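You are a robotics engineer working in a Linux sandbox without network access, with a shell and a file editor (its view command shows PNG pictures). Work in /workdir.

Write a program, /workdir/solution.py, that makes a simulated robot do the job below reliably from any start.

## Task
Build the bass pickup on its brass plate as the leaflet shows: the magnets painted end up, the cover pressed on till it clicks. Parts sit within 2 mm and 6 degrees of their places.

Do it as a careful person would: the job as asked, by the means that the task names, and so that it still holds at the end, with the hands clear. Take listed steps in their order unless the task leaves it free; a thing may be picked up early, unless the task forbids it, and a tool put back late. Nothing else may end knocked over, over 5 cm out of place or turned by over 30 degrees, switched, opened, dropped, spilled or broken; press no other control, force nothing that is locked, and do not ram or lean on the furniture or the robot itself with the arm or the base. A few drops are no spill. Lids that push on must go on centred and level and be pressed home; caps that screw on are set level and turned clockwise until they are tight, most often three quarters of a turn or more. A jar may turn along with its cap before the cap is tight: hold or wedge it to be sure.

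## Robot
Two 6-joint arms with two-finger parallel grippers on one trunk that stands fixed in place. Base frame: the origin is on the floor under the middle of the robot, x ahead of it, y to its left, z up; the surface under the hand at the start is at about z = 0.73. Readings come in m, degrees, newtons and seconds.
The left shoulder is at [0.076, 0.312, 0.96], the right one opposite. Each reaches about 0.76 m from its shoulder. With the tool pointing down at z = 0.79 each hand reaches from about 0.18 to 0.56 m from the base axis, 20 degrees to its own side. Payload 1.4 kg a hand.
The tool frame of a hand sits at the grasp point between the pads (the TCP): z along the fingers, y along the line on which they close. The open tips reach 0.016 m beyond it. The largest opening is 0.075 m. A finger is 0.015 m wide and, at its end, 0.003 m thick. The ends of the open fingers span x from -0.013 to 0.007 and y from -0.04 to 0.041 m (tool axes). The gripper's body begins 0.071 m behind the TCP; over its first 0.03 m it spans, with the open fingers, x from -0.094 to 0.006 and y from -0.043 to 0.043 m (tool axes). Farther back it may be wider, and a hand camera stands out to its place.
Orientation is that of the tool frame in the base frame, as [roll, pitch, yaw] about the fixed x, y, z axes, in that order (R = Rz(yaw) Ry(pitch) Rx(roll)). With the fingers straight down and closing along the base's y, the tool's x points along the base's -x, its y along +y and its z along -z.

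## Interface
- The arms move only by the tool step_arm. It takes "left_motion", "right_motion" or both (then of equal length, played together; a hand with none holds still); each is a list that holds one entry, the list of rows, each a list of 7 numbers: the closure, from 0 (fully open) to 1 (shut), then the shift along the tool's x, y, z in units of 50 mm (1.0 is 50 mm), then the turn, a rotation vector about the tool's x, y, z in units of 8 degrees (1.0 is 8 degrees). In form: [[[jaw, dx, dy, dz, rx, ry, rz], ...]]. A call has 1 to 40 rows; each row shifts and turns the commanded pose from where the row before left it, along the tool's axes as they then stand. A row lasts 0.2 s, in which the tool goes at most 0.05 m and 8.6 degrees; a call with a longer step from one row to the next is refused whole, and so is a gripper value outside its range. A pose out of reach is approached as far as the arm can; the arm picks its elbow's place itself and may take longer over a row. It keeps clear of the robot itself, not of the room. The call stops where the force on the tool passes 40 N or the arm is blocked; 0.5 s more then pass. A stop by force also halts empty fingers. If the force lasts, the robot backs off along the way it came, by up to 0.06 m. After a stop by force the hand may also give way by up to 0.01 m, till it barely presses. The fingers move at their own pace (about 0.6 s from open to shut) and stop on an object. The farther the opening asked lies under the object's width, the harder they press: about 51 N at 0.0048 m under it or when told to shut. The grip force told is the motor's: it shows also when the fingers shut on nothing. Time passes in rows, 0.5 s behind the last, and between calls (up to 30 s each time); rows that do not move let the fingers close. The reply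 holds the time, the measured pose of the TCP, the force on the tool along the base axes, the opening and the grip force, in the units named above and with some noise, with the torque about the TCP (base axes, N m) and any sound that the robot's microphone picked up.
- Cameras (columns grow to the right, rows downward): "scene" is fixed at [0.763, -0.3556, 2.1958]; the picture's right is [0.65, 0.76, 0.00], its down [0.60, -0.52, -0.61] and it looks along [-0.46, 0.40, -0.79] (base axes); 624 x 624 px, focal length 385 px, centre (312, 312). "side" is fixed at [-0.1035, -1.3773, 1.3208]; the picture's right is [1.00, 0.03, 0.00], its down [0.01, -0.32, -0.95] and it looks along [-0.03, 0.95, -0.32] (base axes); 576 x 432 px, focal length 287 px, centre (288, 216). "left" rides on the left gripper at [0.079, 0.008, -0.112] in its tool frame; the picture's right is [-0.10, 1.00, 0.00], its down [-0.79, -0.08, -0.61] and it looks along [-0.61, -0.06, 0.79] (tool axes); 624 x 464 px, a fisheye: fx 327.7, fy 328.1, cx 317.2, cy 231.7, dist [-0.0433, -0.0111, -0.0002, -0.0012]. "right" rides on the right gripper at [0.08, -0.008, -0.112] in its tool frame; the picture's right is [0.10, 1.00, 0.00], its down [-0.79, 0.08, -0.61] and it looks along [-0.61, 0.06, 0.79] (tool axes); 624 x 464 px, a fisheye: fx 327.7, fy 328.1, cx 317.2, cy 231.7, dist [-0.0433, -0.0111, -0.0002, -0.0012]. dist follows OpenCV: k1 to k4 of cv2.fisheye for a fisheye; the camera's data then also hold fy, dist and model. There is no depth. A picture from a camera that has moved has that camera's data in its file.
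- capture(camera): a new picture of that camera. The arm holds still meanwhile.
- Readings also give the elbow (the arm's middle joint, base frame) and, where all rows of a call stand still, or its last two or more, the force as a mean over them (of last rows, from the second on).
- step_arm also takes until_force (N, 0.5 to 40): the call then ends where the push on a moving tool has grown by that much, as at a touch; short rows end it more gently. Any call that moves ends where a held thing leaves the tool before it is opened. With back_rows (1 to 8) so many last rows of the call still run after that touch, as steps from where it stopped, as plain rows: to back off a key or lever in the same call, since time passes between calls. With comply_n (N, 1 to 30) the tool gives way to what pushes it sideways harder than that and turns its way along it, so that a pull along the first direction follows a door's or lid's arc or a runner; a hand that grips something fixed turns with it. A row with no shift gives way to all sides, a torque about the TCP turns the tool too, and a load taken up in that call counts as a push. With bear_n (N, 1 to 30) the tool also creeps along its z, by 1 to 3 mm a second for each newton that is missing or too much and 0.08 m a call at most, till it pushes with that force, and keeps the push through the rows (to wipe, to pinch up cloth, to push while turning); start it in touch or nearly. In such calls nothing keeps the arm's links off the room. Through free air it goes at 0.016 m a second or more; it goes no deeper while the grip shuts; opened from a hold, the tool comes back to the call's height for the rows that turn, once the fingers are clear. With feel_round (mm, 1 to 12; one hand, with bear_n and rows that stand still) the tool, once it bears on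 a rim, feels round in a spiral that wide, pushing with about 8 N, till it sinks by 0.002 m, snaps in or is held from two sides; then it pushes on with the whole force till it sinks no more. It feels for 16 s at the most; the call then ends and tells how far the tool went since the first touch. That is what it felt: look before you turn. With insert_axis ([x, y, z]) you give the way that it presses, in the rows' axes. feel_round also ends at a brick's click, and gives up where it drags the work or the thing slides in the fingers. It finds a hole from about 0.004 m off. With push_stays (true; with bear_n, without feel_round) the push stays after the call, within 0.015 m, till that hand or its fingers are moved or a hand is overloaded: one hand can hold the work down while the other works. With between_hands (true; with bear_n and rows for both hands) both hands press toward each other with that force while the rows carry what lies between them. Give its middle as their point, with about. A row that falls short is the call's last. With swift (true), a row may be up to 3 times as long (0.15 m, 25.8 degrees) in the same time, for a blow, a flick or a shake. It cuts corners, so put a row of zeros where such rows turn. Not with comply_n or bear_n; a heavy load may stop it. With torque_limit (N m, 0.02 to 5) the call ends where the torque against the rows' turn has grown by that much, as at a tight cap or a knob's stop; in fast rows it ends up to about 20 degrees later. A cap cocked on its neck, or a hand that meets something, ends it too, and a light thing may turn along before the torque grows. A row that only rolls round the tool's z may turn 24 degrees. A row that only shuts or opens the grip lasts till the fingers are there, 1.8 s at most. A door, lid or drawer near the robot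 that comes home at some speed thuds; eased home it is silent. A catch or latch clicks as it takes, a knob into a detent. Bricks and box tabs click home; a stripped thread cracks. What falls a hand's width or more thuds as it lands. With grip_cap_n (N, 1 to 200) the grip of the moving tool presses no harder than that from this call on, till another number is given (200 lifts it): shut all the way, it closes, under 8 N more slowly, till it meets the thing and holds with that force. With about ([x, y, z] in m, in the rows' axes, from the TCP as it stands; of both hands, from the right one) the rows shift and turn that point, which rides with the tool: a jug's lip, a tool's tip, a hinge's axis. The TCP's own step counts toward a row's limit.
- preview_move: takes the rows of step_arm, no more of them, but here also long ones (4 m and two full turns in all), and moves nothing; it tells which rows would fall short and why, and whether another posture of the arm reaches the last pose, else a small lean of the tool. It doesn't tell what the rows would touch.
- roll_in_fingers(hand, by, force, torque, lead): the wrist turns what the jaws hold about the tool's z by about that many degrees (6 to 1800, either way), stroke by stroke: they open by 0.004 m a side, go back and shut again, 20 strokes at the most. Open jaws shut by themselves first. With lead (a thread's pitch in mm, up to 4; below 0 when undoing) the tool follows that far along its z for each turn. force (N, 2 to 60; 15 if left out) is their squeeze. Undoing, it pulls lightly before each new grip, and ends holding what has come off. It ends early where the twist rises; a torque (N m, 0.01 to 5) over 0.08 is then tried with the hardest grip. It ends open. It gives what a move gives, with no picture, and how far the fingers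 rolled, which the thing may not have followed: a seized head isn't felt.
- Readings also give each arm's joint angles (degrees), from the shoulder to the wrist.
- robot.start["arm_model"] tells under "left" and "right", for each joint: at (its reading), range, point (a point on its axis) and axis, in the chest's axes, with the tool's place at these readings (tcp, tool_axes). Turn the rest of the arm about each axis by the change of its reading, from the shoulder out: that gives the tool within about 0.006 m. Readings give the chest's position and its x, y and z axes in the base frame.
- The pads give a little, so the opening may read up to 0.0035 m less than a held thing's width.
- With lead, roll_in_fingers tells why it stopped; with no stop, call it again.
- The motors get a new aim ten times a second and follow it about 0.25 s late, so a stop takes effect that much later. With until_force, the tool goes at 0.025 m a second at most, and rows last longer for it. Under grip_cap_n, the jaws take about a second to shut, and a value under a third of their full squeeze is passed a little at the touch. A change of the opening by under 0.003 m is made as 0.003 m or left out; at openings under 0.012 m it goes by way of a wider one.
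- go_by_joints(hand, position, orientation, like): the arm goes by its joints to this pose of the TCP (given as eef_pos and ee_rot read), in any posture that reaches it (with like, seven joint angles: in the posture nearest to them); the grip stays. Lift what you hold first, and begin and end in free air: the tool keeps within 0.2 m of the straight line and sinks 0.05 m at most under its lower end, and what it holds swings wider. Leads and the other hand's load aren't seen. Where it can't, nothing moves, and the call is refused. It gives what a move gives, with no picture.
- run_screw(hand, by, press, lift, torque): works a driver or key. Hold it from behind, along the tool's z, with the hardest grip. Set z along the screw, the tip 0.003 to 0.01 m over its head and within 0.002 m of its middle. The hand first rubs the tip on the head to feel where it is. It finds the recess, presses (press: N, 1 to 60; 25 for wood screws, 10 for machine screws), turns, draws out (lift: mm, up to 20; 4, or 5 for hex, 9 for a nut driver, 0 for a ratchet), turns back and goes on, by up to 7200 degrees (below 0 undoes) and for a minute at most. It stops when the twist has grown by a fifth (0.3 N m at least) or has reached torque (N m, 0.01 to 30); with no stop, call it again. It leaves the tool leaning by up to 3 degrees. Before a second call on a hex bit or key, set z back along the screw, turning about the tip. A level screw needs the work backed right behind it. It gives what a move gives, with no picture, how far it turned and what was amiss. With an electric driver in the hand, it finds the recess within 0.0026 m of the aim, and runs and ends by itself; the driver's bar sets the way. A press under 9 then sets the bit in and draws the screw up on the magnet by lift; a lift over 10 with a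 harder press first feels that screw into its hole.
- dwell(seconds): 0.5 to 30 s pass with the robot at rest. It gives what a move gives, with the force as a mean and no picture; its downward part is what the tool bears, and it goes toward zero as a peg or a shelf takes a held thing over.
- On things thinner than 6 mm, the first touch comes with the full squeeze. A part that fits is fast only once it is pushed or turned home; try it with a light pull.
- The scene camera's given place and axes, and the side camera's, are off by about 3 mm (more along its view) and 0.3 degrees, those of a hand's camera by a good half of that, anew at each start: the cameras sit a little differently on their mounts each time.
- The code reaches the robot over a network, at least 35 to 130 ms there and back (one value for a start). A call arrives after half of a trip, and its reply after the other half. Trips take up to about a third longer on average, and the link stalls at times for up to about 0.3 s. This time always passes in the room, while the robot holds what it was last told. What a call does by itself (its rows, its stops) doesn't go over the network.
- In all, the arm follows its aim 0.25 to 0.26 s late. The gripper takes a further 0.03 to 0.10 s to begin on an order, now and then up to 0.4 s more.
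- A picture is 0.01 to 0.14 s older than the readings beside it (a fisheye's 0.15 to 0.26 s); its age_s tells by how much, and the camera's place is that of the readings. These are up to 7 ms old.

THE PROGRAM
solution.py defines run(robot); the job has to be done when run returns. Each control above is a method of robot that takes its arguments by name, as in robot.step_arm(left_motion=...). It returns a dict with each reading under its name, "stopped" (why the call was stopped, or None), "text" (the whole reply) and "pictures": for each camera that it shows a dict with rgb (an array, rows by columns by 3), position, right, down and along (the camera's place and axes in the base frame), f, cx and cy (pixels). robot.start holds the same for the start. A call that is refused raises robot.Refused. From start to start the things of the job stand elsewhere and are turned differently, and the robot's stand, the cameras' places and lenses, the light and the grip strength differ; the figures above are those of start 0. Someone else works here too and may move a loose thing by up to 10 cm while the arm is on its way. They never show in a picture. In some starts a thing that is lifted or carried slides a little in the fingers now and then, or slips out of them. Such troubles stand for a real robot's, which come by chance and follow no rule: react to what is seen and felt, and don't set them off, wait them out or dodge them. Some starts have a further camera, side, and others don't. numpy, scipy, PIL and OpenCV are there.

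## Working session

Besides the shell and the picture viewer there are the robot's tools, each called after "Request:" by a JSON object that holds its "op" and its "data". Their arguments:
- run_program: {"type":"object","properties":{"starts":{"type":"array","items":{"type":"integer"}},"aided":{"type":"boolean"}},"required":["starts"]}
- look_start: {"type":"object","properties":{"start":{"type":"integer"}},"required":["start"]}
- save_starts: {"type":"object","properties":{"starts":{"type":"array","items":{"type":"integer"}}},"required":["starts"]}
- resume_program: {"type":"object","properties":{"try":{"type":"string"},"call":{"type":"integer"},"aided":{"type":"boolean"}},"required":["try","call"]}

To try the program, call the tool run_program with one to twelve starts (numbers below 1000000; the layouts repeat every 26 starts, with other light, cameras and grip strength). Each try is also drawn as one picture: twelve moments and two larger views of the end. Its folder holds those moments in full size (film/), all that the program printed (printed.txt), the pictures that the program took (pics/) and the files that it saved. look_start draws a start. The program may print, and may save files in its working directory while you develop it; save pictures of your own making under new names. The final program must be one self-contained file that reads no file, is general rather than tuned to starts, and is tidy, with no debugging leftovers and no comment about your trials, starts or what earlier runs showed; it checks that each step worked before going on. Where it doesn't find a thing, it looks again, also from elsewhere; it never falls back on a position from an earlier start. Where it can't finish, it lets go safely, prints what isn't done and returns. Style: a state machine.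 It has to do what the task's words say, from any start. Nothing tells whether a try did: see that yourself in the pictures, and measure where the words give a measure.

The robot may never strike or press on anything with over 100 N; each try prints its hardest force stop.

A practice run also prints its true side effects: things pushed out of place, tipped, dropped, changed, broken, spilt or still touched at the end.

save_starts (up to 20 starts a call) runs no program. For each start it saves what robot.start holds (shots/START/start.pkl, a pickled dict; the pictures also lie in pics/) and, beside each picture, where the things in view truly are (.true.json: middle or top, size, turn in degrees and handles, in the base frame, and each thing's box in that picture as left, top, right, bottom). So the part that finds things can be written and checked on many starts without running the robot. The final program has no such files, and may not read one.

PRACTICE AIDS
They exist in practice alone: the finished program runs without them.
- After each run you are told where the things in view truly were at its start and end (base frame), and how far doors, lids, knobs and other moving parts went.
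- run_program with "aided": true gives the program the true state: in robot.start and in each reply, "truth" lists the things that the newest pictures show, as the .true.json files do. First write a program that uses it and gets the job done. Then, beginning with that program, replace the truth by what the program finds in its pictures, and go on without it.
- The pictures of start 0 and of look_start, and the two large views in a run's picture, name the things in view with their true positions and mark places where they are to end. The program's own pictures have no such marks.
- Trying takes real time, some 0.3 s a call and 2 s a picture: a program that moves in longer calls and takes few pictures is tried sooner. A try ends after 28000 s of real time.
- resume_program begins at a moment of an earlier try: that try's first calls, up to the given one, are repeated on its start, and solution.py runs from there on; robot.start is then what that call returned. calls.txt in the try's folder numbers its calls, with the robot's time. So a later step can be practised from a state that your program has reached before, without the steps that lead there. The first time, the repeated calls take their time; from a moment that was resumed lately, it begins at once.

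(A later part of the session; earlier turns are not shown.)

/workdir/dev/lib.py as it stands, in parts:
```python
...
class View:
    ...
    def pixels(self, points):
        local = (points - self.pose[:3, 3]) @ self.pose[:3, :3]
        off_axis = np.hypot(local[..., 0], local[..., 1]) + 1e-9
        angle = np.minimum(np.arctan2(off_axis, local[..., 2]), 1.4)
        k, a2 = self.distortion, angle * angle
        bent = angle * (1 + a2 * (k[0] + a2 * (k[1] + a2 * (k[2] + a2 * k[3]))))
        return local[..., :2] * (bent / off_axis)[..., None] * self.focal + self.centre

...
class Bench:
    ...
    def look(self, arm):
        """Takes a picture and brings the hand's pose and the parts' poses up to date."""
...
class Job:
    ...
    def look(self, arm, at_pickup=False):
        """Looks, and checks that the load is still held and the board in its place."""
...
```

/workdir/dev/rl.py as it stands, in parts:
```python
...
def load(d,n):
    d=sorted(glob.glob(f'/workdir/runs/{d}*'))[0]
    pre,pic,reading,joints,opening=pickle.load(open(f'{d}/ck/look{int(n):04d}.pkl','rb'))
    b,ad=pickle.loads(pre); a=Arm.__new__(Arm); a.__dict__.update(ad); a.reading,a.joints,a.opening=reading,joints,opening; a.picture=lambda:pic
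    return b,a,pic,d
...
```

```bash
cd /workdir; cat src/g_job.py
```

```text
CARRY_HEIGHT = 32.0
SQUEEZES = {"coil": 20, "cover": 22, "red": 40, "blue": 40}
PRESS_FORCES = {"coil": (7,), "cover": (12, 20, 28, 36), "red": (3,), "blue": (3,)}
STIR_FORCES = (0.5, 0.9, 1.4)
ON_PINS = 4.75
OVERVIEWS = [(430, 110, 940, 15), (400, 40, 960, 25), (440, 200, 950, 10), (380, 150, 980, 30)]
SEARCH_POINTS = [(0, -190), (90, -170), (-90, -170), (90, 0), (90, 150), (-90, 150), (-90, 0), (0, 130), (0, 0),
                 (0, -290), (0, 270), (-170, -200), (-170, 0), (-170, 200), (130, -280), (130, 260)]
PATIENCE = 8


def between_pads(in_hand, hold):
    """The nearest pose of a part in the hand that the flat pads allow."""
    across = in_hand[:3, :3] @ hold[:3, 1]
    squared = displaced(in_hand, np.r_[0, 0, 0, np.degrees(np.cross(across, Y))])
    squared[1, 3] = 0
    return squared


class Job:
    """The state machine. Each state is a method that returns the next state; a Setback leads to recover."""

    def __init__(self, robot):
        self.robot = robot
        self.arms = [Arm(robot, side) for side in ("right", "left")]
        self.bench = Bench()
        self.planner = Planner(self.arms, self.bench)
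        self.working = self.move = self.proud = self.trouble = None
        self.board_known = self.clicked = False
        self.setbacks = self.most_seated = 0
        self.inspections_left = 3

    def run(self):
        state = self.get_ready
        while state:
            state = self.step(state)

    def step(self, state):
        try:
            return state()
        except (Setback, self.robot.Refused, np.linalg.LinAlgError) as trouble:
            self.trouble = trouble
            self.setbacks += 1
            if state == self.finish:
                return self.report
            return self.recover if self.setbacks <= PATIENCE else self.finish

    # Moves that several states share.

    def use(self, arm):
        if self.working not in (None, arm):
            self.park(self.working)
        self.working = arm

    def rise(self, arm, height=CARRY_HEIGHT):
        """Lifts the hand and its load to this height, drawing in where straight up is out of reach."""
        for _ in range(3):
            points = hand_points(arm.pose, arm.opening)
            if arm.load:
                points = np.vstack([points, place(arm.pose @ arm.load_in_hand, arm.load.outline)])
            lift = height - points[:, 2].min()
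            if lift < 4:
                return
            outward = place(inv(arm.world), arm.kinematics.points[0]) - arm.pose[:3, 3]
            outward = outward * (-1, -1, 0) / norm(outward[:2])
            poses = [frame((lift + 3) * (Z + slant * outward)) @ arm.pose for slant in (0, -0.4, 0.4, -1)]
            arm.go(next((pose for pose in poses if arm.slack(pose) > 0), poses[0]), pace=10)

    def park(self, arm):
        self.rise(arm, 40)
        arm.swing_to(frame((280, arm.outward * 340, 890), hand_axes(0, -10)), self.bench.leaflet)
        self.working = None

    def travel(self, arm, pose):
        self.use(arm)
        self.rise(arm)
        arm.swing_to(arm.reading_for(pose), self.bench.leaflet)

    def look(self, arm, at_pickup=False):
        """Looks, and checks that the load is still held and the board in its place."""
        for _ in range(2):
            view = self.bench.look(arm)
            if arm.load and not arm.grips(arm.load):
                raise Setback(f"the {arm.load.kind} part slipped out")
            if view.located or not (at_pickup or view.misses_board):
                return view
        self.board_known = False
        raise Setback("the board isn't where it was")

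    def look_from(self, arm, pose):
        self.travel(arm, pose)
        arm.set_opening(FULL_OPENING)
        return self.look(arm)

    def rehearse(self, arm, pose, at_pickup=True):
        """Descends to a pose in free air and looks, to learn what the next descent has to allow for."""
        arm.descend(pose, 10)
        view = self.look(arm, at_pickup)
        arm.note_lead()
        return view

    def held_at(self, height, lean=(0, 0, 0), shift=(0, 0, 0)):
        """The tool's pose with the load this high above its goal, tipped about the middle of its foot, and shifted."""
        move = self.move
        goal = raised(self.bench.pose_of(move.goal), height) @ flat(0, 0, 0, move.spin)
        foot = goal[:3, 3] - move.part.size[2] * Z
        return frame(shift) @ turned_about(goal @ inv(move.arm.load_in_hand), foot, from_rotvec(lean))

    def load_offset(self):
        self.look(self.move.arm, at_pickup=True)
        return self.bench.offset(self.move.part, self.move.goal)

    # The states.

    def get_ready(self):
        for arm in self.arms:
            arm.swing_to(frame((280, arm.outward * 340, 890), hand_axes(0, -10)))
        for arm in self.arms:
            if not arm.calibrate_camera():
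                arm.swing_to(frame((380, arm.outward * 240, 900), hand_axes(0, 0)))
                arm.calibrate_camera()
        return self.find_kit

    def find_kit(self):
        """Finds the board with each hand's camera, and whatever else shows from there."""
        bench, world, leaflet = self.bench, None, np.inf
        loads = [arm.load for arm in self.arms]
        bench.parts = [part for part in bench.parts if part.seat or part.kind in MAGNETS or part in loads]
        for arm in sorted(self.arms, key=lambda arm: bool(arm.load)):
            self.use(arm)
            for x, y, z, pitch in OVERVIEWS:
                arm.swing_to(frame((x, arm.outward * y, z), hand_axes(0, pitch)))
                view = View(arm.picture(), arm.reading @ arm.mount)
                view.hide_gripper(arm.reading, arm.opening)
                if arm.load:
                    view.cover_up(view.blind, place(arm.reading @ arm.load_in_hand, arm.load.outline), 4)
                fit = find_board(view)
                if fit:
                    break
            else:
                raise Setback("the kit's board doesn't show")
            world = flat(*fit.pose[:2, 3], BOARD_TOP_IN_BASE, yaw_of(fit.pose)) if world is None else world
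            view.pose = inv(fit.pose) @ view.pose
            arm.start_afresh(world)
            arm.saw_itself_at(view.pose @ inv(arm.mount), 1.0)
            bench.search(view)
            bench.leaflet = leaflet = min(leaflet, leaflet_foot(view, bench.mask(view)) or np.inf)
        self.board_known = True
        return self.choose

    def survey(self):
        """Looks for missing parts, first where one was last seen."""
        last = self.bench.last_loss
        points = SEARCH_POINTS if last is None else [last] + sorted(SEARCH_POINTS, key=lambda p: norm(p - last))
        for x, y in points:
            arm, pose = self.planner.viewpoint(np.array([x, y, 10.0]))
            if arm:
                view = self.look_from(arm, pose)
                if view.located:
                    self.bench.search(view)
            if not self.bench.missing():
                return self.choose
        self.setbacks += 2
        raise Setback("not found: " + ", ".join(self.bench.missing()))

    def choose(self):
        """Picks the next step of the leaflet."""
        free = [seat for seat in SEATS if not self.bench.taker_of(seat)]
        if len(SEATS) - len(free) > self.most_seated:
            self.most_seated, self.setbacks, self.planner.failures = len(SEATS) - len(free), 0, []
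        if self.clicked:
            return self.finish
        if not self.board_known:
            return self.find_kit
        if self.working and self.working.load:
            return self.place_anew
        if self.proud or not free:
            return self.press
        if self.bench.missing():
            return self.survey
        if free[0].kind == "cover" and self.inspections_left:
            return self.inspect
        self.move = self.planner.plan_for(free[0])
        if not self.move:
            for part in [part for part in self.bench.parts if part.kind == free[0].kind and not part.seat]:
                self.bench.forget(part)
            raise Setback(f"no way to take the {free[0].kind} part")
        return self.approach

    def approach(self):
        """Comes down over the part, and plans anew if it doesn't lie as expected."""
        move = self.move
        arm, part, planned = move.arm, move.part, move.part.pose
        self.travel(arm, raised(part.pose @ move.pick, HOVER))
        arm.set_opening(move.opening)
        for close in (False, True):
            view = self.rehearse(arm, self.over_part(), at_pickup=False) if close else self.look(arm)
            if part.kind in MAGNETS and view.located:
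                self.bench.confirm_standing(view, part)
            change = difference(part.pose, planned)
            if part not in self.bench.parts or norm(change[:3]) > 6 or norm(change[3:]) > 6:
                self.setbacks += 0.5
                self.bench.search(view)
                return self.choose if self.setbacks <= PATIENCE else self.finish
        return self.surround

    def over_part(self):
        """The pose straight over the pick at which the fingers are just clear of the part and its neighbours."""
        pick = self.move.part.pose @ self.move.pick
        lift = depth_of(self.move.hold) + 6
        while lift < HOVER - 15 and self.bench.gap_to(hand_points(raised(pick, lift), self.move.opening)) < 5:
            lift += 2
        return raised(pick, lift)

    def surround(self):
        """Brings the open fingers down on either side of the part."""
        move = self.move
        arm, part = move.arm, move.part
        for _ in range(4):
            pick = raised(part.pose @ move.pick, 1.2)
            arm.descend(pick, (self.over_part() - pick)[2, 3] + 2)
            self.look(arm)
            miss = difference(arm.pose @ frame(GRIP_POINT), part.pose @ move.pick @ frame(GRIP_POINT))
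            if part not in self.bench.parts or norm(miss[:2]) > 7:
                break
            if norm(miss[:2]) < 2.0 and miss[2] < 4.5:
                return self.grasp
            self.rehearse(arm, self.over_part(), at_pickup=False)
        raise Setback(f"the {part.kind} part isn't between the fingers")

    def grasp(self):
        """Shuts the fingers. The arm settles as they move, so the grip is measured and, if need be, made again."""
        move = self.move
        arm, part, depth = move.arm, move.part, depth_of(move.hold)
        leeway = 0.65 if self.planner.beside_a_coil(part, move.goal) else 2.8
        for _ in range(9):
            arm.set_opening(0, grip_cap_n=SQUEEZES[part.kind])
            view = self.bench.look(arm)
            in_hand = between_pads(inv(arm.pose) @ part.pose, move.hold)
            excess = depth_of(inv(in_hand)) - depth
            if part in self.bench.parts and arm.grips(part) and abs(excess) < leeway:
                arm.load, arm.load_in_hand = part, in_hand
                self.bench.follow_load(arm, view)
                arm.go(raised(arm.pose, 14), pace=3)
                return self.carry
            arm.set_opening(move.opening)
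            if part not in self.bench.parts or not 0.5 < abs(excess) < 8:
                break
            arm.aim_at(raised(arm.aim, 0.8 * excess), pace=3)
        raise Setback(f"the grip on the {part.kind} part is amiss")

    def carry(self):
        move = self.move
        self.rise(move.arm)
        self.look(move.arm)
        self.travel(move.arm, self.held_at(CARRY_HEIGHT))
        self.look(move.arm, at_pickup=True)
        if not isinstance(move.goal, Seat):
            return self.set_down
        return self.set_on_pins if move.part.kind == "coil" else self.slip_in

    def set_down(self):
        arm = self.move.arm
        self.rehearse(arm, self.held_at(6))
        arm.descend(self.held_at(-1.5), 20)
        return self.release

    def set_on_pins(self):
        """Lowers a coil onto its pins. While it rests on their tops it is stirred, each time a little wider."""
        move = self.move
        arm, entry = move.arm, PIN_TOP - PLATE_TOP
        aside = -4 * np.sign(move.goal.on_plate[0, 3]) * self.planner.beside_a_coil(move.part, move.goal)
        for _ in range(4):
            self.rehearse(arm, self.held_at(entry + 3, shift=-aside * X))
            arm.descend(self.held_at(entry - 2.5), 5.5, aside)
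            beside, above = self.load_offset()
            for force in STIR_FORCES:
                if above > ON_PINS and beside < 4:
                    pushes = [force * turn(Z, angle) @ X for angle in range(0, 361, 45)] + [0]
                    arm.aim_at(*[arm.aim_for(self.held_at(entry - 1), push - 0.4 * Z) for push in pushes], pace=5)
                    beside, above = self.load_offset()
            if beside < 2.5 and above <= ON_PINS:
                return self.release
        raise Setback("a coil doesn't go onto its pins")

    def slip_in(self):
        """Dips the low edge of a tipped magnet or the cover below the coils' top, draws it to its stop, rights it and lowers it."""
        move = self.move
        arm, part, lean, way, entry = move.arm, move.part, move.lean, move.way, SIZES["coil"][2]
        backs, dip, enough = ((2.5, 4, 1.5, 3, 2.5), 1.5, 10.5) if part.kind in MAGNETS else ((5, 6, 4, 6, 5), 0, 4.0)
        for back in backs:
            self.rehearse(arm, self.held_at(entry + 5.5 - dip, lean, -back * way))
            arm.descend(self.held_at(entry - dip, lean, -back * way), 10)
            home = arm.aim_for(self.held_at(self.planner.drop(move, inv(arm.load_in_hand))), -0.6 * Z)
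            arm.aim_at(arm.aim_for(self.held_at(entry - dip, lean, -back * way), -1.2 * Z),
                       arm.aim_for(self.held_at(entry - dip, lean), 2 * way - 1.2 * Z),
                       arm.aim_for(self.held_at(entry - 2), 2 * way - 1.5 * Z), home, pace=2.5)
            beside, above = self.load_offset()
            if beside < 4.5 and enough < above < entry - 0.7:
                arm.aim_at(raised(home, -3), pace=2)
                beside, above = self.load_offset()
            if beside < 4.5 and above < enough:
                return self.release
            arm.go(raised(arm.pose, 16), pace=4)
        raise Setback(f"the {part.kind} part doesn't go into its seat")

    def release(self):
        move = self.move
        arm, part = move.arm, move.part
        arm.set_opening(move.release)
        arm.load = None
        part.pose, part.seen_from = self.bench.pose_of(move.goal).copy(), np.inf
        seated = isinstance(move.goal, Seat)
        if seated and part.kind == "cover":
            part.seat = move.goal
        arm.go(raised(arm.pose, 24), pace=5)
        view = self.look(arm)
        if seated and not part.seat:
            self.judge(view, part, move.goal)
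        return self.choose

    def judge(self, view, part, seat):
        """Takes a coil or magnet as seated, or as needing a press, if this view shows it at its seat."""
        if part.kind in MAGNETS and view.located:
            self.bench.confirm_inserted(view, part, seat)
        if part not in self.bench.parts:
            raise Setback(f"the {part.kind} part doesn't show at its place")
        beside, above = self.bench.offset(part, seat)
        if part.kind == "coil" and (beside > 2.0 or above > 7.0):
            raise Setback("a coil is off its pins")
        if above > (1.4 if part.kind == "coil" else 2.2):
            self.proud = (part, seat)
        else:
            part.seat = seat
            part.level(self.bench.pose_of(seat)[2, 3])

    def inspect(self):
        """Checks from the side that every magnet is down in its hole, before the cover hides them."""
        self.inspections_left -= 1
        arm, pose = self.planner.viewpoint(np.array([0, 0, 18.0]), 60, (20, 10, 30, 0))
        if arm:
            view = self.look_from(arm, pose)
            for magnet in [part for part in self.bench.parts if part.kind in MAGNETS]:
                seat, magnet.seat = magnet.seat, None
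                self.judge(view, magnet, seat)
                if self.proud:
                    return self.choose
        self.inspections_left = 0
        return self.choose

    def press(self):
        """Presses a part that stands proud, or else the cover, with the shut fingertips: harder until it clicks."""
        part, seat = self.proud or (self.bench.taker_of(SEATS[-1]), SEATS[-1])
        self.move = move = self.planner.press(part)
        if not move:
            raise Setback(f"no way to press the {part.kind} part")
        arm = move.arm
        self.travel(arm, raised(part.pose @ move.hold, 30))
        arm.set_opening(0, grip_cap_n=10)
        self.look(arm, at_pickup=True)
        self.rehearse(arm, raised(part.pose @ move.hold, 10))
        arm.descend(part.pose @ move.hold, 14)
        touch, arm.heard_click = arm.aim, False
        try:
            for aim in [arm.aim_for(part.pose @ move.hold, -force * Z) for force in PRESS_FORCES[part.kind]]:
                if not arm.heard_click:
                    arm.aim_at(aim, aim, aim, pace=8)
        finally:
            self.clicked = part.kind == "cover" and arm.heard_click
        arm.aim_at(touch, raised(touch, 34), pace=8)
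        if part.kind == "cover":
            if not self.clicked:
                raise Setback("the cover hasn't clicked")
            return self.choose
        arm.set_opening(60)
        self.proud = None
        self.judge(self.look(arm), part, seat)
        if self.proud:
            self.proud = None
            raise Setback(f"the {part.kind} part isn't home")
        return self.choose

    def recover(self):
        """Gets clear after a setback, and notes the posture that failed."""
        arm = self.working
        if self.move and self.move not in self.planner.failures:
            self.planner.failures.append(self.move)
        if arm and arm.load and not arm.grips(arm.load):
            self.bench.forget(arm.load)
            self.bench.last_loss, arm.load = arm.pose[:2, 3], None
        if arm and (self.board_known or self.bench.parts):
            self.rise(arm)
        return self.choose

    def place_anew(self):
        """Takes a part that is still in the hand on to its goal or, after repeated failures, to a free spot."""
        move = self.move
        self.look(move.arm)
        move.hold = inv(move.arm.load_in_hand)
        spots = list(self.planner.free_spots(move.part))
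        for goal in [move.goal, *spots] if self.setbacks < 3 else [*spots, move.goal]:
            move.goal = goal
            if self.planner.plan_placing(move) < np.inf:
                return self.carry
        return self.finish

    def finish(self):
        """Puts down what is still held, and takes the hands away."""
        arm = self.working
        if arm and arm.load:
            outline = place(arm.pose @ arm.load_in_hand, arm.load.outline)
            arm.go(raised(arm.pose, -self.bench.gap_to(outline, but=arm.load)), pace=3)
            arm.set_opening(arm.load.size[0] + 8)
            arm.load = None
        if arm:
            self.park(arm)
        return self.report

    def report(self):
        undone = [f"a {seat.kind} part isn't in place" for seat in SEATS if not self.bench.taker_of(seat)]
        if self.clicked:
            print("The pickup is built, and its cover has clicked.")
        else:
            print(f"Not done: {'; '.join(undone) or 'the cover is on but not pressed home'} ({self.trouble}).")


def run(robot):
    Job(robot).run()
```

```bash
cd /workdir; cat dev/hooks.py dev/r1.py dev/r8.py dev/r9.py dev/res.sh dev/build.sh dev/rl.py dev/v.py dev/m.py dev/t15.py dev/sim.py dev/ed.py
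```

```text
# ---- dev hooks
import pickle as _pk, time as _time, os as _os, traceback as _tb
np.set_printoptions(precision=2, suppress=True, linewidth=200)
SEEN = {}; _F = open('log.txt', 'w'); _os.makedirs('ov', exist_ok=True); _os.makedirs('ck', exist_ok=True)
def say(*a): print(*a, file=_F, flush=True)
class Counted:
    def __init__(s, r): s.r = r; s.n = 0; s.start = r.start; s.Refused = r.Refused; s.truth = r.start.get('truth'); s.t = 0
    def __getattr__(s, k):
        if k.startswith('__'): raise AttributeError(k)
        def f(**kw):
            s.n += 1; r = getattr(s.r, k)(**kw); s.truth = r.get('truth', s.truth); s.t = r.get('time', s.t)
            odd = [l for l in r['text'].split('\n') if l and not l.startswith(('time', 'left_', 'right_', 'chest', 'truth', 'left joints', 'right joints', 'stops so far')) and 'allow a turn' not in l and k != 'capture']
            if odd or r.get('stopped'): say('   TEXT', s.n, r.get('stopped'), odd)
            return r
        return f
def nm(p): return p.kind + '(%.1f %.1f %.1f y%.1f t%.1f)' % (*p.pose[:3, 3], yaw_of(p.pose), tilt_of(p.pose))
_fit = View.fit
def _fit2(self, pose, edges, *a, **k):
    f = _fit(self, pose, edges, *a, **k)
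    self.__dict__.setdefault('fits', []).append((next((n for n, e in PART_EDGES.items() if e is edges), 'board' if edges is BOARD_EDGES else 'held' if len(edges) < 20 else '?'), f))
    return f
View.fit = _fit2
_picture = Arm.picture
def _pic(self):
    self.last_picture = _picture(self); return self.last_picture
Arm.picture = _pic
def overlay(bench, view, rgb, name):
    im = cv2.resize(rgb[..., ::-1], None, fx=2, fy=2, interpolation=cv2.INTER_CUBIC)
    for pose, e, c in [(np.eye(4), BOARD_EDGES, (255, 255, 0))] + [(p.pose, PART_EDGES[p.kind], (0, 255, 0)) for p in [bench.plate] + bench.parts]:
        px = view.pixels(place(pose, e[:, :3]))
        for q in px[view.is_clear(view.blind, px)]: cv2.circle(im, tuple(int(v) for v in np.round((q * 2 + .5) * 4)), 3, c, -1, cv2.LINE_AA, 2)
    cv2.imwrite(name, im[::-1, ::-1], [1, 88])
_look = Bench.look
def _look2(self, arm):
    before = arm.pose; n0 = list(self.parts)
    pre = _pk.dumps((self, {k: v for k, v in arm.__dict__.items() if k not in ('robot', 'last_picture')}))
    v = _look(self, arm); n = arm.robot.n
    _pk.dump((pre, arm.last_picture, arm.reading, arm.joints, arm.opening), open('ck/look%04d.pkl' % n, 'wb'))
    last = {}
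    for k, f in v.fits: last.setdefault(k, []).append('%d/%d' % (f.met, f.shown))
    say(' look', n, arm.side[0], 'ok' if v.located else 'LOST', 'corr', difference(arm.pose, before), 'op %.1f' % arm.opening, ' '.join(k + ':' + ','.join(x if len(x) < 4 else x[:1] + ['..%d..' % len(x)] + x[-1:]) for k, x in last.items() if k != '?'),
        ('load ' + nm(arm.load) + ' ' + str(arm.load_in_hand[:3, 3]) ) if arm.load else '', ['GONE ' + nm(p) for p in n0 if p not in self.parts] or '')
    if getattr(arm, 'wanted', None) is not None:
        g = frame(GRIP_POINT); say('  MISS', difference(arm.pose @ g, arm.wanted @ g), 'lead', difference(arm.aim, arm.reading)[:3]); arm.wanted = None
    for t in (arm.robot.truth or []) if hasattr(arm.robot, 'truth') else []:
        if 'cover' in t['name'] or 'board' in t['name'] and 'kit' in t['name']:
            c = np.array(t['centre']) * 1000; o = SEEN.get(t['name'])
            if o is not None and norm(c - o) > 1.9 and not (arm.load and arm.load.kind == 'cover'): say('  TRUTH moved', t['name'], o, c)
            if o is None or norm(c - o) > 1.9: SEEN[t['name']] = c
    overlay(self, v, arm.last_picture['rgb'], 'ov/%04d.jpg' % n)
    return v
Bench.look = _look2
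_desc = Arm.descend
def _desc2(self, pose, *a, **k):
    self.wanted = pose; _desc(self, pose, *a, **k)
Arm.descend = _desc2
_take = Arm.take_readings
_M = open('moves.pkl', 'wb')
def _take2(self, reply):
    _take(self, reply)
    if hasattr(self, 'aim'): _pk.dump(('move', self.side, self.robot.n, reply['time'], self.aim, self.reading, self.joints, self.force, self.opening, None), _M); _M.flush()
Arm.take_readings = _take2
_saw = Arm.saw_itself_at
def _saw2(self, pose, doubt):
    _pk.dump(('saw', self.side, self.robot.n, self.robot.t, pose, self.reading, self.joints, self.world, doubt, self.load and self.load.kind), _M); _saw(self, pose, doubt)
Arm.saw_itself_at = _saw2
_offset = Bench.offset
def _offset2(self, part, goal):
    r = _offset(self, part, goal)
    if part in self.parts: say('  OFF', part.kind, np.array(r), (part.pose - self.pose_of(goal))[:3, 3], 't%.1f' % tilt_of(part.pose))
    return r
Bench.offset = _offset2
_aim = Arm.aim_at
def _aim2(self, *aims, pace):
    self.wanted = None; _aim(self, *aims, pace=pace)
    if abs(self.force[2]) > 7: say('  FORCE', self.robot.n, self.force, difference(self.aim, self.reading))
Arm.aim_at = _aim2
_bp = between_pads
def between_pads(in_hand, hold):
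    r = _bp(in_hand, hold); say('  DEPTH %.1f of %.1f' % (depth_of(inv(r)), depth_of(hold))); return r
def describe(m):
    return '%s %s pitch %.0f open %.0f spin %.0f way %s %s' % (m.arm.side, nm(m.part), m.pitch, m.opening, m.spin, m.way, '' if isinstance(m.goal, Seat) else 'STAGE')
def drive(robot, stop=lambda job, state: False, resume=None, cap=1000):
    robot = Counted(robot)
    if resume:
        job, name, robot.n, seats = _pk.load(open(resume, 'rb')); SEATS[:] = seats
        job.robot = robot
        for a in job.arms: a.robot = robot
        state = getattr(job, name)
    else:
        job = Job(robot); state = job.get_ready
    try:
        while state and not stop(job, state) and robot.t < cap:
            job.robot = None; job.trouble = str(job.trouble)
            for a in job.arms: a.robot = None; a.last_picture = None
            _pk.dump((job, state.__name__, robot.n, SEATS), open('ck/%04d_%s.pkl' % (robot.n, state.__name__), 'wb'))
            job.robot = robot
            for a in job.arms: a.robot = robot
            say('STATE', robot.n, 't%.0f' % robot.t, state.__name__, describe(job.move) if state.__name__ == 'approach' else ('!! %s %s' % (job.setbacks, job.trouble)) if state.__name__ in ('recover', 'finish') else '')
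            if state.__name__ in ('choose', 'finish'): say('  parts', *[nm(p) + ('*' if p.seat else '') for p in [job.bench.plate] + job.bench.parts if p.kind not in MAGNETS], 'leaflet', job.bench.leaflet, 'magnets', sum(p.kind in MAGNETS for p in job.bench.parts))
            state = job.step(state)
    except Exception:
        say(_tb.format_exc()); print(_tb.format_exc()[-400:])
    return job
import sys as _sys, types as _ty
_m = _ty.ModuleType('lib'); _m.__dict__.update(globals()); _sys.modules['lib'] = _m
for _c in (Job, Arm, Bench, Part, Seat, Move, Planner, Kinematics, ReadingError): _c.__module__ = 'lib'
def run(robot):
    drive(robot)
import glob as _g
RNG = np.random.default_rng(int(robot_seed) if (robot_seed := 'SEED').isdigit() else 0)
def play(self, aims, **options):
    k = getattr(self, 'drop_at', None)
    if k is None: return _play(self, aims, **options)
    self.drop_at = None; rows, commanded = [], self.aim; k = int(k * len(aims)); aims = aims[:k + 5]
    if len(aims) > 40: _play(self, aims[:-30]); k -= len(aims) - 30; aims = aims[-30:]; commanded = self.aim
    for i, aim in enumerate(aims):
        step = inv(commanded) @ aim; row = np.round(np.r_[step[:3, 3] / 50, to_rotvec(step[:3, :3]) / 8], 3)
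        commanded = commanded @ frame(row[:3] * 50, from_rotvec(row[3:] * 8)); rows.append([1.0 if i < k else 0.7] + row.tolist())
    self.take_readings(self.robot.step_arm(**{self.side + "_motion": [rows]})); self.aim = commanded; self.closure = 0.7
    say('DROPPED at row', k, 'of', len(aims), 'hand', self.pose[:3, 3])
_play = Arm.play; Arm.play = play
def truth(job):
    w = inv(job.working.world)
    say('TRUE', [(t['name'][0], *place(w, np.array(t['centre']) * 1000).round().astype(int).tolist(), t.get('tilt'), t.get('yaw')) for t in job.robot.truth if 'magnet' in t['name']])
def carry(self):
    move = self.move; arm = move.arm
    self.rise(arm); self.look(arm)
    arm.drop_at = RNG.uniform(0.15, 1)
    self.travel(arm, self.held_at(CARRY_HEIGHT))
    arm.load = None; self.bench.parts.remove(move.part); WANTED[move.part.kind] -= 1; SEATS.remove(move.goal)
    a, pose = self.planner.viewpoint(np.r_[arm.pose[:2, 3], 10.0]); self.look_from(a, pose); truth(self)
    if any(p.kind in MAGNETS for p in self.bench.parts): return self.choose
    for t in [t for t in self.robot.truth if 'magnet' in t['name']][:5]:
        a, pose = self.planner.viewpoint(place(inv(a.world), np.array(t['centre']) * 1000), 50, [(-20, 0, 20), (20, 0, 36), (-36, -20, 0)][RNG.integers(3)])
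        if a: self.look_from(a, pose); truth(self)
    for xy in ((0, -190), (0, 130), (-90, 0)):
        a, pose = self.planner.viewpoint(np.array([*xy, 10.0])); self.look_from(a, pose); truth(self)
Job.carry = carry
def run(robot):
    drive(robot, resume='RESUME')
def run(robot):
    drive(robot, resume='RESUME', cap=1400)
#!/bin/bash
# res.sh devfile RUN CALL STATE [seed]
cd /workdir; f=$(ls /workdir/runs/$2/ck/$(printf %04d $3)_$4.pkl) || exit 1
sed "s#'RESUME'#'$f'#; s#'SEED'#'${5:-0}'#" $1 > /tmp/rr.py; dev/build.sh /tmp/rr.py
#!/bin/bash
cd /workdir; cat src/*.py > dev/lib.py
if [ -z "$1" ]; then cp dev/lib.py solution.py; else cat dev/lib.py dev/hooks.py $1 > solution.py; fi
python3 -m py_compile solution.py
"""replay looks offline"""
import sys,pickle,glob,time,os; sys.path.insert(0,'/workdir/dev')
import lib
from lib import *
np.set_printoptions(precision=2,suppress=True,linewidth=200)
_h=open('/workdir/dev/hooks.py').read()
exec(_h[_h.index('def nm('):_h.index('_picture = Arm')]); exec(_h[_h.index('def overlay'):_h.index('_look = Bench')])
def load(d,n):
    d=sorted(glob.glob(f'/workdir/runs/{d}*'))[0]
    pre,pic,reading,joints,opening=pickle.load(open(f'{d}/ck/look{int(n):04d}.pkl','rb'))
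    b,ad=pickle.loads(pre); a=Arm.__new__(Arm); a.__dict__.update(ad); a.reading,a.joints,a.opening=reading,joints,opening; a.picture=lambda:pic
    return b,a,pic,d
def looks(d): return [int(f[-8:-4]) for f in sorted(glob.glob(sorted(glob.glob(f'/workdir/runs/{d}*'))[0]+'/ck/look*.pkl'))]
if __name__=='__main__':
    for n in sys.argv[2:] or looks(sys.argv[1]):
        b,a,pic,d=load(sys.argv[1],n); before=a.pose; n0=list(b.parts); t=time.time()
        v=b.look(a); last={}
        for k,f in v.fits: last.setdefault(k,[]).append('%d/%d'%(f.met,f.shown))
        print(n,a.side[0],v.located,difference(a.pose,before),' '.join(k+':'+','.join(x if len(x)<4 else x[:1]+['..%d..'%len(x)]+x[-1:]) for k,x in last.items() if k!='?'),['GONE '+nm(p) for p in n0 if p not in b.parts] or '',nm(a.load) if a.load else '','%.1fs'%(time.time()-t))
        overlay(b,v,pic['rgb'],f'{d}/ov/{int(n):04d}.jpg')
"""v.py RUN cols x0,y0,x1,y1|all scale n... -> /tmp/p.png (raw pictures, turned upright)"""
import sys; sys.path.insert(0,'/workdir/dev')
from rl import *
run,cols,box,sc=sys.argv[1],int(sys.argv[2]),sys.argv[3],float(sys.argv[4])
x0,y0,x1,y1=(0,0,624,464) if box=='all' else map(int,box.split(','))
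ims=[]
for n in sys.argv[5:]:
    b,a,pic,d=load(run,n)
    im=cv2.resize(pic['rgb'][::-1,::-1,::-1][y0:y1,x0:x1],None,fx=sc,fy=sc,interpolation=cv2.INTER_CUBIC); cv2.putText(im,str(n),(5,22),0,.7,(255,255,255),2); ims.append(im)
while len(ims)%cols: ims.append(ims[0]*0)
cv2.imwrite('/tmp/p.png',np.vstack([np.hstack(ims[i:i+cols]) for i in range(0,len(ims),cols)]))
import sys,cv2,numpy as np,glob
d=sys.argv[1]; sc=float(sys.argv[2]); cols=int(sys.argv[3])
d=glob.glob(f'/workdir/runs/{d}*')[0]
ims=[]
for n in sys.argv[4:]:
    im=cv2.resize(cv2.imread(f'{d}/ov/{int(n):04d}.jpg'),None,fx=sc,fy=sc,interpolation=cv2.INTER_AREA); cv2.putText(im,n,(5,25),0,.8,(255,255,255),2); ims.append(im)
while len(ims)%cols: ims.append(ims[0]*0)
cv2.imwrite('/tmp/p.png',np.vstack([np.hstack(ims[i:i+cols]) for i in range(0,len(ims),cols)]))
import sys; sys.path.insert(0,'/workdir/dev')
from rl import *
kind=sys.argv[1]; run=sys.argv[2]
for n in sys.argv[3:]:
    b,a,pic,d=load(run,n); v=b.look(a)
    mask=b.mask(v); v.cover_up(mask, box_corners(RACK_X, RACK_Y, (0, RACK_TOP)), 1); t=time.time()
    for g in likely_places(v,kind,mask):
        f=fit_roughly_known(v,kind,g,mask); print(n,g[:2,3],'%.0f'%yaw_of(g),'->',nm(Part(kind,f.pose)),f.met,f.shown,'d%.0f'%norm(f.pose[:3,3]-v.pose[:3,3]))
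    n0=len(b.parts); b.search(v); print('  found',[nm(p) for p in b.parts[n0:]],'%.1fs'%(time.time()-t)); overlay(b,v,pic['rgb'],f'{d}/ov/{int(n):04d}.jpg')
import sys,pickle,json,time; sys.path.insert(0,'/workdir/dev')
from lib import *
np.set_printoptions(precision=1,suppress=True,linewidth=200)
class R: pass
def setup(s):
    r=R(); r.start=pickle.load(open(f'/workdir/shots/{s}/start.pkl','rb'))
    T={}
    import glob
    for f in glob.glob(f'/workdir/shots/{s}/pics/*.true.json'):
        for t in json.load(open(f))['things']: T[(t['name'],tuple(t['centre']))]=t
    T=list(T.values())
    C={(550,-50):(0,20),(500,0):(1,18,25),(500,-50):(2,8,19),(500,-100):(3,9,10,13,21),(500,50):(4,12,23,24),(500,100):(5,),(550,50):(6,14),(550,100):(7,),(550,0):(11,15,16,17,22)}
    c=[k for k,v in C.items() if s%26 in v][0]
    arms=[Arm(r,x) for x in ('right','left')]
    for a in arms: a.world=frame((*c,739))
    b=Bench(); b.leaflet=165
    for t in T:
        for kind in ('coil','cover'):
            if kind in t['name']:
                m=np.array(t['centre'])*1000-(*c,739); yaw=t['yaw']+90
                o=np.abs(m[:2])-BOARD_HALF; k=o.argmax(); n=np.zeros(3); n[k]=np.sign(m[k])
                Rm=turn(np.cross(Z,n),t['tilt'])@turn(Z,yaw)
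                b.parts.append(Part(kind,frame(m,Rm)@frame((0,0,SIZES[kind][2]/2))))
    for (x,y),col in zip(RACK_SLOTS,'blue red red blue red blue blue red'.split()): b.parts.append(Part(col,frame((x,y,SIZES[col][2]))))
    return arms,b,c
def desc(m,b):
    if m is None: return 'NONE'
    g=b.pose_of(m.goal)
    return ('' if isinstance(m.goal,Seat) else 'STAGE:')+f"{m.arm.side[0]}p{m.pitch:.0f}"+(f"r{norm(difference(m.pick,m.hold)[3:]):.0f}" if norm(m.pick-m.hold)>1e-6 else '')+f"s{m.arm.slack(m.part.pose@m.pick):.0f}/{m.arm.slack(g@flat(0,0,0,m.spin)@m.hold):.0f}"
if __name__=='__main__':
  for s in map(int,sys.argv[1:]):
    arms,b,c=setup(s); P=Planner(arms,b); out=[]; t0=time.time()
    for seat in SEATS:
        ps=[p for p in b.parts if p.kind==seat.kind and not p.seat]
        if not ps: out.append('-'); b.parts.append(Part(seat.kind,b.pose_of(seat))); b.parts[-1].seat=seat; continue
        if seat.kind in MAGNETS: ps[0].pose=b.pose_of(seat); ps[0].seat=seat; continue
        m=P.plan_for(seat); out.append('|'+seat.kind+':'+desc(m,b))
        if m and not isinstance(m.goal,Seat):
            m.part.pose=m.goal; m=P.plan_for(seat); out.append(desc(m,b))
        p=m.part if m else ps[0]
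        p.pose=b.pose_of(seat); p.seat=seat
    m=P.press(b.parts[[p.kind for p in b.parts].index('cover')]); a,g=(m.arm,m.hold) if m else (None,None)
    out.append('press:%s p%.0f y%.0f'%(a.side[0],np.degrees(np.arcsin(-g[2,0])),yaw_of(g)) if a else 'NOPRESS')
    a,g=P.viewpoint(np.array([0,0,18.]),60,(20,10,30,0))
    out.append('insp:%s p%.0f y%.0f'%(a.side[0],np.degrees(np.arcsin(-g[2,0])),yaw_of(g)) if a else 'NOINSP')
    print(s,c,*out,f'{time.time()-t0:.0f}s',flush=True)
def edit(path, *pairs):
    s = open(path).read()
    for a, b in pairs:
        if isinstance(a, tuple):
            i = s.index(a[0]); j = s.index(a[1], i + 1) if a[1] else len(s)
            s = s[:i] + b + s[j:]
        else:
            assert s.count(a) == 1, (s.count(a), a)
            s = s.replace(a, b)
    open(path, 'w').write(s)
```

```bash
cd /workdir; grep -E "TRUE|DROPPED|^ look" runs/021_start9/log.txt | cut -c1-330 | grep -B1 -A0 -E "TRUE|DROPPED" | grep -v '^--' | awk '{print substr($0,1,300)}' | sed 's/corr.*op/op/' | tail -60
```

```text
 look 94 r ok op 8.2 board:290/304,289/304 held:13/14 load red(-26.0 114.2 52.5 y0.0 t0.7) [-0.22 -0.    9.09] 
DROPPED at row 4 of 8 hand [ 9.52 -9.18 60.52]
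 look 99 r ok op 75.0 board:258/260,256/260 coil:136/141,150/152  
TRUE [('b', 6, 123, 9, 0, -90.0), ('r', 5, 155, 10, 0, -90.0), ('r', -22, 44, 12, 89, -171.0), ('b', -43, 154, 9, 0, -90.0), ('b', 6, 91, 9, 0, -90.0), ('r', 7, 59, 10, 0, -90.0), ('r', -42, 122, 10, 0, -90.0), ('b', -41, 58, 9, 0, -90.0)]
 look 116 r ok op 8.0 board:314/340,305/331 held:13/14 load red(-26.2 144.1 53.6 y0.1 t1.1) [-0.93  0.   12.46] 
DROPPED at row 8 of 9 hand [ 7.64 13.57 63.91]
 look 121 r ok op 75.0 board:248/264,247/264 coil:141/146,147/152  
TRUE [('b', 6, 123, 9, 0, -90.0), ('r', 5, 155, 10, 0, -90.0), ('r', -26, 51, 12, 90, -175.0), ('b', -43, 154, 9, 0, -90.0), ('b', 6, 91, 9, 0, -90.0), ('r', 7, 59, 10, 0, -90.0), ('r', -14, 39, 10, 111, 157.0), ('b', -41, 58, 9, 0, -90.0)]
 look 157 r ok op 8.0 board:129/136,122/132 held:14/14 load red(20.5 176.1 50.0 y0.1 t0.8) [-2.12  0.   10.89] 
DROPPED at row 3 of 8 hand [ 6.83 45.96 60.71]
 look 162 r ok op 75.0 board:241/263,..83..,242/263 coil:152/152,134/147  
TRUE [('b', 6, 123, 9, 0, -90.0), ('r', 7, 79, 17, 0, -90.0), ('r', -26, 51, 12, 90, -175.0), ('b', -43, 154, 9, 0, -90.0), ('b', 6, 91, 9, 0, -90.0), ('r', 7, 59, 10, 0, -97.0), ('r', -14, 39, 10, 111, 156.0), ('b', -41, 58, 9, 0, -90.0)]
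 look 179 r ok op 8.0 board:288/300,287/300 held:12/14 coil:58/60 load red(22.5 82.5 52.5 y-0.1 t0.6) [-0.01  0.   12.91] 
DROPPED at row 6 of 7 hand [-13.24   3.54  64.06]
 look 184 r ok op 74.8 board:323/344,329/344 coil:148/152,138/152  
TRUE [('r', 7, 79, 17, 0, -90.0), ('r', -26, 51, 12, 90, -175.0), ('b', -43, 154, 9, 0, -90.0), ('r', -22, -1, 27, 0, -97.0), ('r', -14, 39, 10, 111, 156.0), ('b', -41, 58, 9, 0, -90.0)]
 look 201 r ok op 8.2 board:336/352,336/352 held:13/14 plate:51/61 coil:125/134,152/152 load blue(-25.9 81.1 53.0 y-0.1 t0.7) [-0.75  0.    8.7 ] 
DROPPED at row 3 of 8 hand [  9.51 -28.65  57.95]
 look 206 r ok op 74.8 board:255/274,255/274 coil:137/152,138/144  
TRUE [('b', 6, 123, 9, 0, -90.0), ('r', 7, 79, 17, 0, -90.0), ('r', -27, 46, 12, 90, -165.0), ('b', -43, 154, 9, 0, -90.0), ('b', 6, 91, 9, 0, -90.0), ('r', -22, -1, 27, 0, -97.0), ('r', -14, 39, 10, 111, 156.0), ('b', -25, 17, 26, 0, -98.0)]
 look 223 r ok op 8.2 board:282/310,282/310 held:14/14 load blue(-25.5 177.2 51.6 y0.2 t0.8) [-1.14  0.    8.89] 
DROPPED at row 4 of 9 hand [ 9.73 29.2  58.55]
 look 228 r ok op 74.8 board:247/264,248/264 coil:137/152,129/140  
TRUE [('b', 6, 123, 9, 0, -90.0), ('r', 7, 79, 17, 0, -90.0), ('r', -27, 46, 12, 90, -165.0), ('b', -33, 73, 12, 90, -40.0), ('b', 6, 91, 9, 0, -90.0), ('r', -22, -1, 27, 0, -97.0), ('r', -14, 39, 10, 111, 156.0), ('b', -25, 17, 26, 0, -98.0)]
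 look 245 r ok op 8.4 board:268/286,268/286 held:13/14 load blue(22.5 114.2 53.5 y-0.1 t0.7) [ 0.47 -0.    9.64] 
DROPPED at row 9 of 11 hand [-14.05 -33.22  58.62]
 look 250 r ok op 74.8 board:304/309,303/309 coil:130/152,108/124  
TRUE [('r', -14, -40, 27, 0, -90.0), ('r', -27, 46, 12, 90, -165.0), ('b', -33, 73, 12, 90, -40.0), ('b', -14, -28, 26, 0, -91.0), ('r', -22, -1, 27, 0, -97.0), ('r', -14, 38, 10, 111, 156.0), ('b', -25, 17, 26, 0, -98.0)]
 look 267 r ok op 8.2 board:213/218,213/218 held:8/14,7/14 load blue(21.6 145.7 51.8 y-0.3 t0.9) [ 1.33 -0.   11.5 ] 
DROPPED at row 5 of 10 hand [-4.77 33.52 58.16]
 look 272 r ok op 75.0 board:238/257,237/257 coil:135/152,144/152  
TRUE [('b', -17, 69, 12, 90, -84.0), ('r', -14, -40, 27, 0, -90.0), ('r', -27, 46, 12, 90, -165.0), ('b', -33, 73, 12, 90, -40.0), ('b', -14, -28, 26, 0, -91.0), ('r', -22, -1, 27, 0, -97.0), ('r', -14, 38, 10, 110, 156.0), ('b', -25, 17, 26, 0, -98.0)]
 look 276 r ok op 75.0 board:275/292,271/292 plate:71/73 coil:124/152,87/126  
TRUE [('b', -17, 69, 12, 90, -84.0), ('r', -14, -40, 27, 0, -90.0), ('r', -27, 46, 12, 90, -165.0), ('b', -33, 73, 12, 90, -40.0), ('b', -14, -28, 26, 0, -91.0), ('r', -22, -1, 27, 0, -97.0), ('r', -14, 38, 10, 110, 156.0), ('b', -25, 17, 26, 0, -98.0)]
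 look 280 r ok op 75.0 board:299/322,302/326 plate:54/54 cover:129/130 coil:111/129,82/128  
TRUE [('b', -17, 69, 12, 90, -84.0), ('r', -14, -40, 27, 0, -90.0), ('r', -27, 46, 12, 90, -165.0), ('b', -33, 73, 12, 90, -40.0), ('b', -14, -28, 26, 0, -91.0), ('r', -22, -1, 27, 0, -97.0), ('r', -14, 38, 10, 110, 156.0), ('b', -25, 17, 26, 0, -98.0)]
 look 284 r ok op 75.0 board:302/332,..83..,301/334 plate:56/67 coil:133/152,126/148  
TRUE [('b', -17, 69, 12, 90, -84.0), ('r', -14, -40, 27, 0, -90.0), ('r', -27, 46, 12, 90, -165.0), ('b', -33, 73, 12, 90, -40.0), ('b', -14, -28, 26, 0, -91.0), ('r', -22, -1, 27, 0, -97.0), ('r', -14, 38, 10, 110, 156.0), ('b', -25, 17, 26, 0, -98.0)]
 look 288 r ok op 75.0 board:259/312,..83..,260/314 plate:42/54 coil:134/152,111/151  
TRUE [('b', -17, 69, 12, 90, -84.0), ('r', -14, -40, 27, 0, -90.0), ('r', -27, 46, 12, 90, -165.0), ('b', -33, 73, 12, 90, -40.0), ('b', -14, -28, 26, 0, -91.0), ('r', -22, -1, 27, 0, -97.0), ('r', -14, 38, 10, 110, 156.0), ('b', -25, 17, 26, 0, -98.0)]
 look 292 r ok op 75.0 board:246/261,245/261 plate:58/68 coil:133/152,135/151  
TRUE [('b', -17, 69, 12, 90, -84.0), ('r', -14, -40, 27, 0, -90.0), ('r', -27, 46, 12, 90, -165.0), ('b', -33, 73, 12, 90, -40.0), ('b', -14, -28, 26, 0, -91.0), ('r', -22, -1, 27, 0, -97.0), ('r', -14, 38, 10, 110, 156.0), ('b', -25, 17, 26, 0, -98.0)]
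 look 296 r ok op 75.0 board:74/74,74/74  
TRUE [('r', -14, -40, 27, 0, -90.0), ('r', -27, 46, 12, 90, -165.0), ('b', -33, 73, 12, 90, -40.0), ('b', -14, -28, 26, 0, -91.0), ('r', -22, -1, 27, 0, -97.0), ('r', -14, 38, 10, 110, 156.0), ('b', -25, 17, 26, 0, -98.0)]
 look 301 l ok op 75.0 board:190/221,..83..,191/223  
TRUE [('b', -17, 69, 12, 90, -84.0), ('r', -14, -40, 27, 0, -90.0), ('r', -27, 46, 12, 90, -165.0), ('b', -33, 73, 12, 90, -40.0), ('b', -14, -28, 26, 0, -91.0), ('r', -22, -1, 27, 0, -97.0), ('r', -14, 38, 10, 110, 156.0), ('b', -25, 17, 26, 0, -98.0)]
 look 306 r ok op 75.0 board:327/340,328/340  
TRUE [('b', -17, 69, 12, 90, -84.0), ('r', -14, -40, 27, 0, -90.0), ('r', -27, 46, 12, 90, -165.0), ('b', -33, 73, 12, 90, -40.0), ('b', -14, -28, 26, 0, -91.0), ('r', -22, -1, 27, 0, -97.0), ('r', -14, 38, 10, 110, 156.0), ('b', -25, 17, 26, 0, -98.0)]
```

```bash
cd /workdir; python3 dev/v.py 021_start9 3 all 1.0 250 272 276 280 284 288 && echo ok
```

```text
ok
```

View /tmp/p.png

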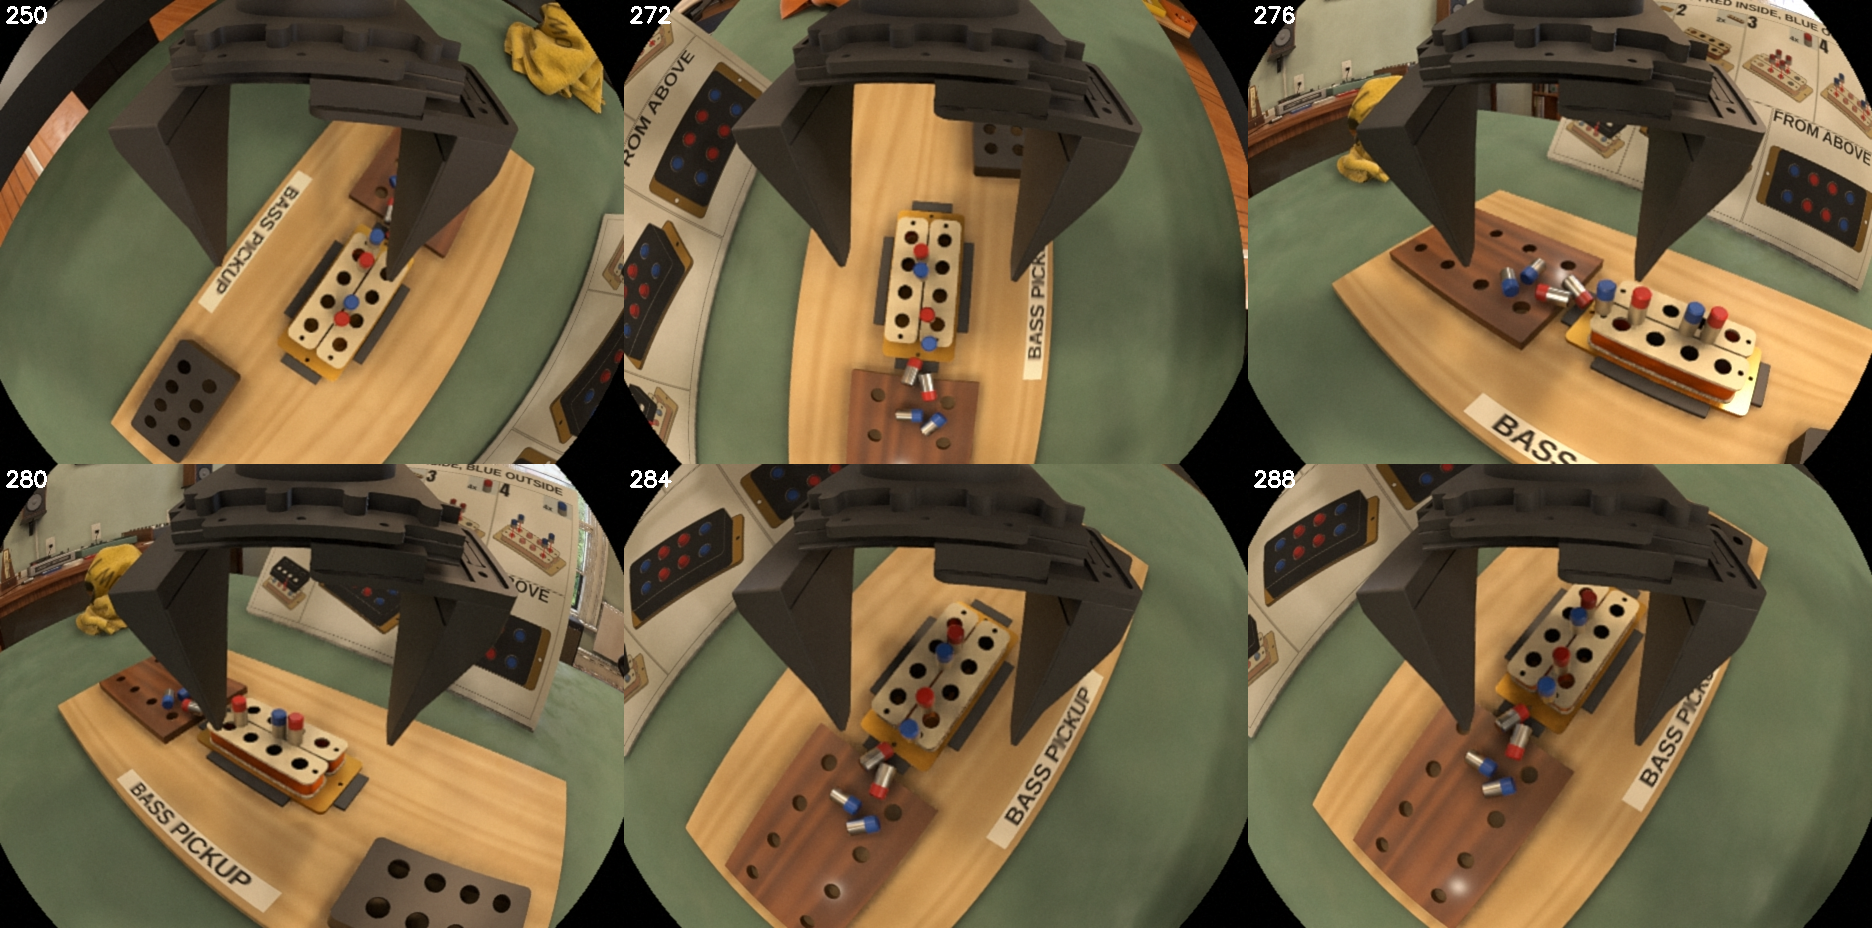

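```bash
cd /workdir; cat > /tmp/c.py <<'E'
import sys; sys.path.insert(0,'/workdir/dev')
from rl import *
items=[('021_start9',272,(305,385)),('021_start9',276,(320,285)),('021_start9',276,(420,305)),('021_start9',280,(200,240)),('021_start9',284,(260,310)),('021_start9',288,(270,275)),('021_start9',288,(320,190)),('021_start9',292,None),('021_start9',296,None),('021_start9',301,None),('021_start9',306,None),('020_start4',258,None)]
ims=[]
for r,n,c in items:
    b,a,pic,d=load(r,n); v=b.look(a)
    if c is None:
        p=v.pixels(np.array([-5,80,12.])); c=(623-int(p[0]),463-int(p[1]))
    im=np.pad(pic['rgb'][::-1,::-1,::-1],((60,60),(60,60),(0,0)))
    c=np.clip(c,0,(623,463))
    im=cv2.resize(im[c[1]:c[1]+120,c[0]:c[0]+120],None,fx=3.6,fy=3.6,interpolation=cv2.INTER_CUBIC); cv2.putText(im,str(n),(5,22),0,.7,(255,255,255),2); ims.append(im)
cv2.imwrite('/tmp/p.png',np.vstack([np.hstack(ims[i:i+4]) for i in range(0,len(ims),4)]))
E
python3 /tmp/c.py && echo ok; python3 -c "
import pickle;s=pickle.load(open('/workdir/shots/0/start.pkl','rb'));print(s['arm_model']['right']['range'])"
```

```text
ok
[[-148.0, 173.0], [-88.0, 118.0], [0.0, 0.0], [2.0, 175.0], [-88.0, 88.0], [2.0, 178.0], [-118.0, 118.0]]
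```

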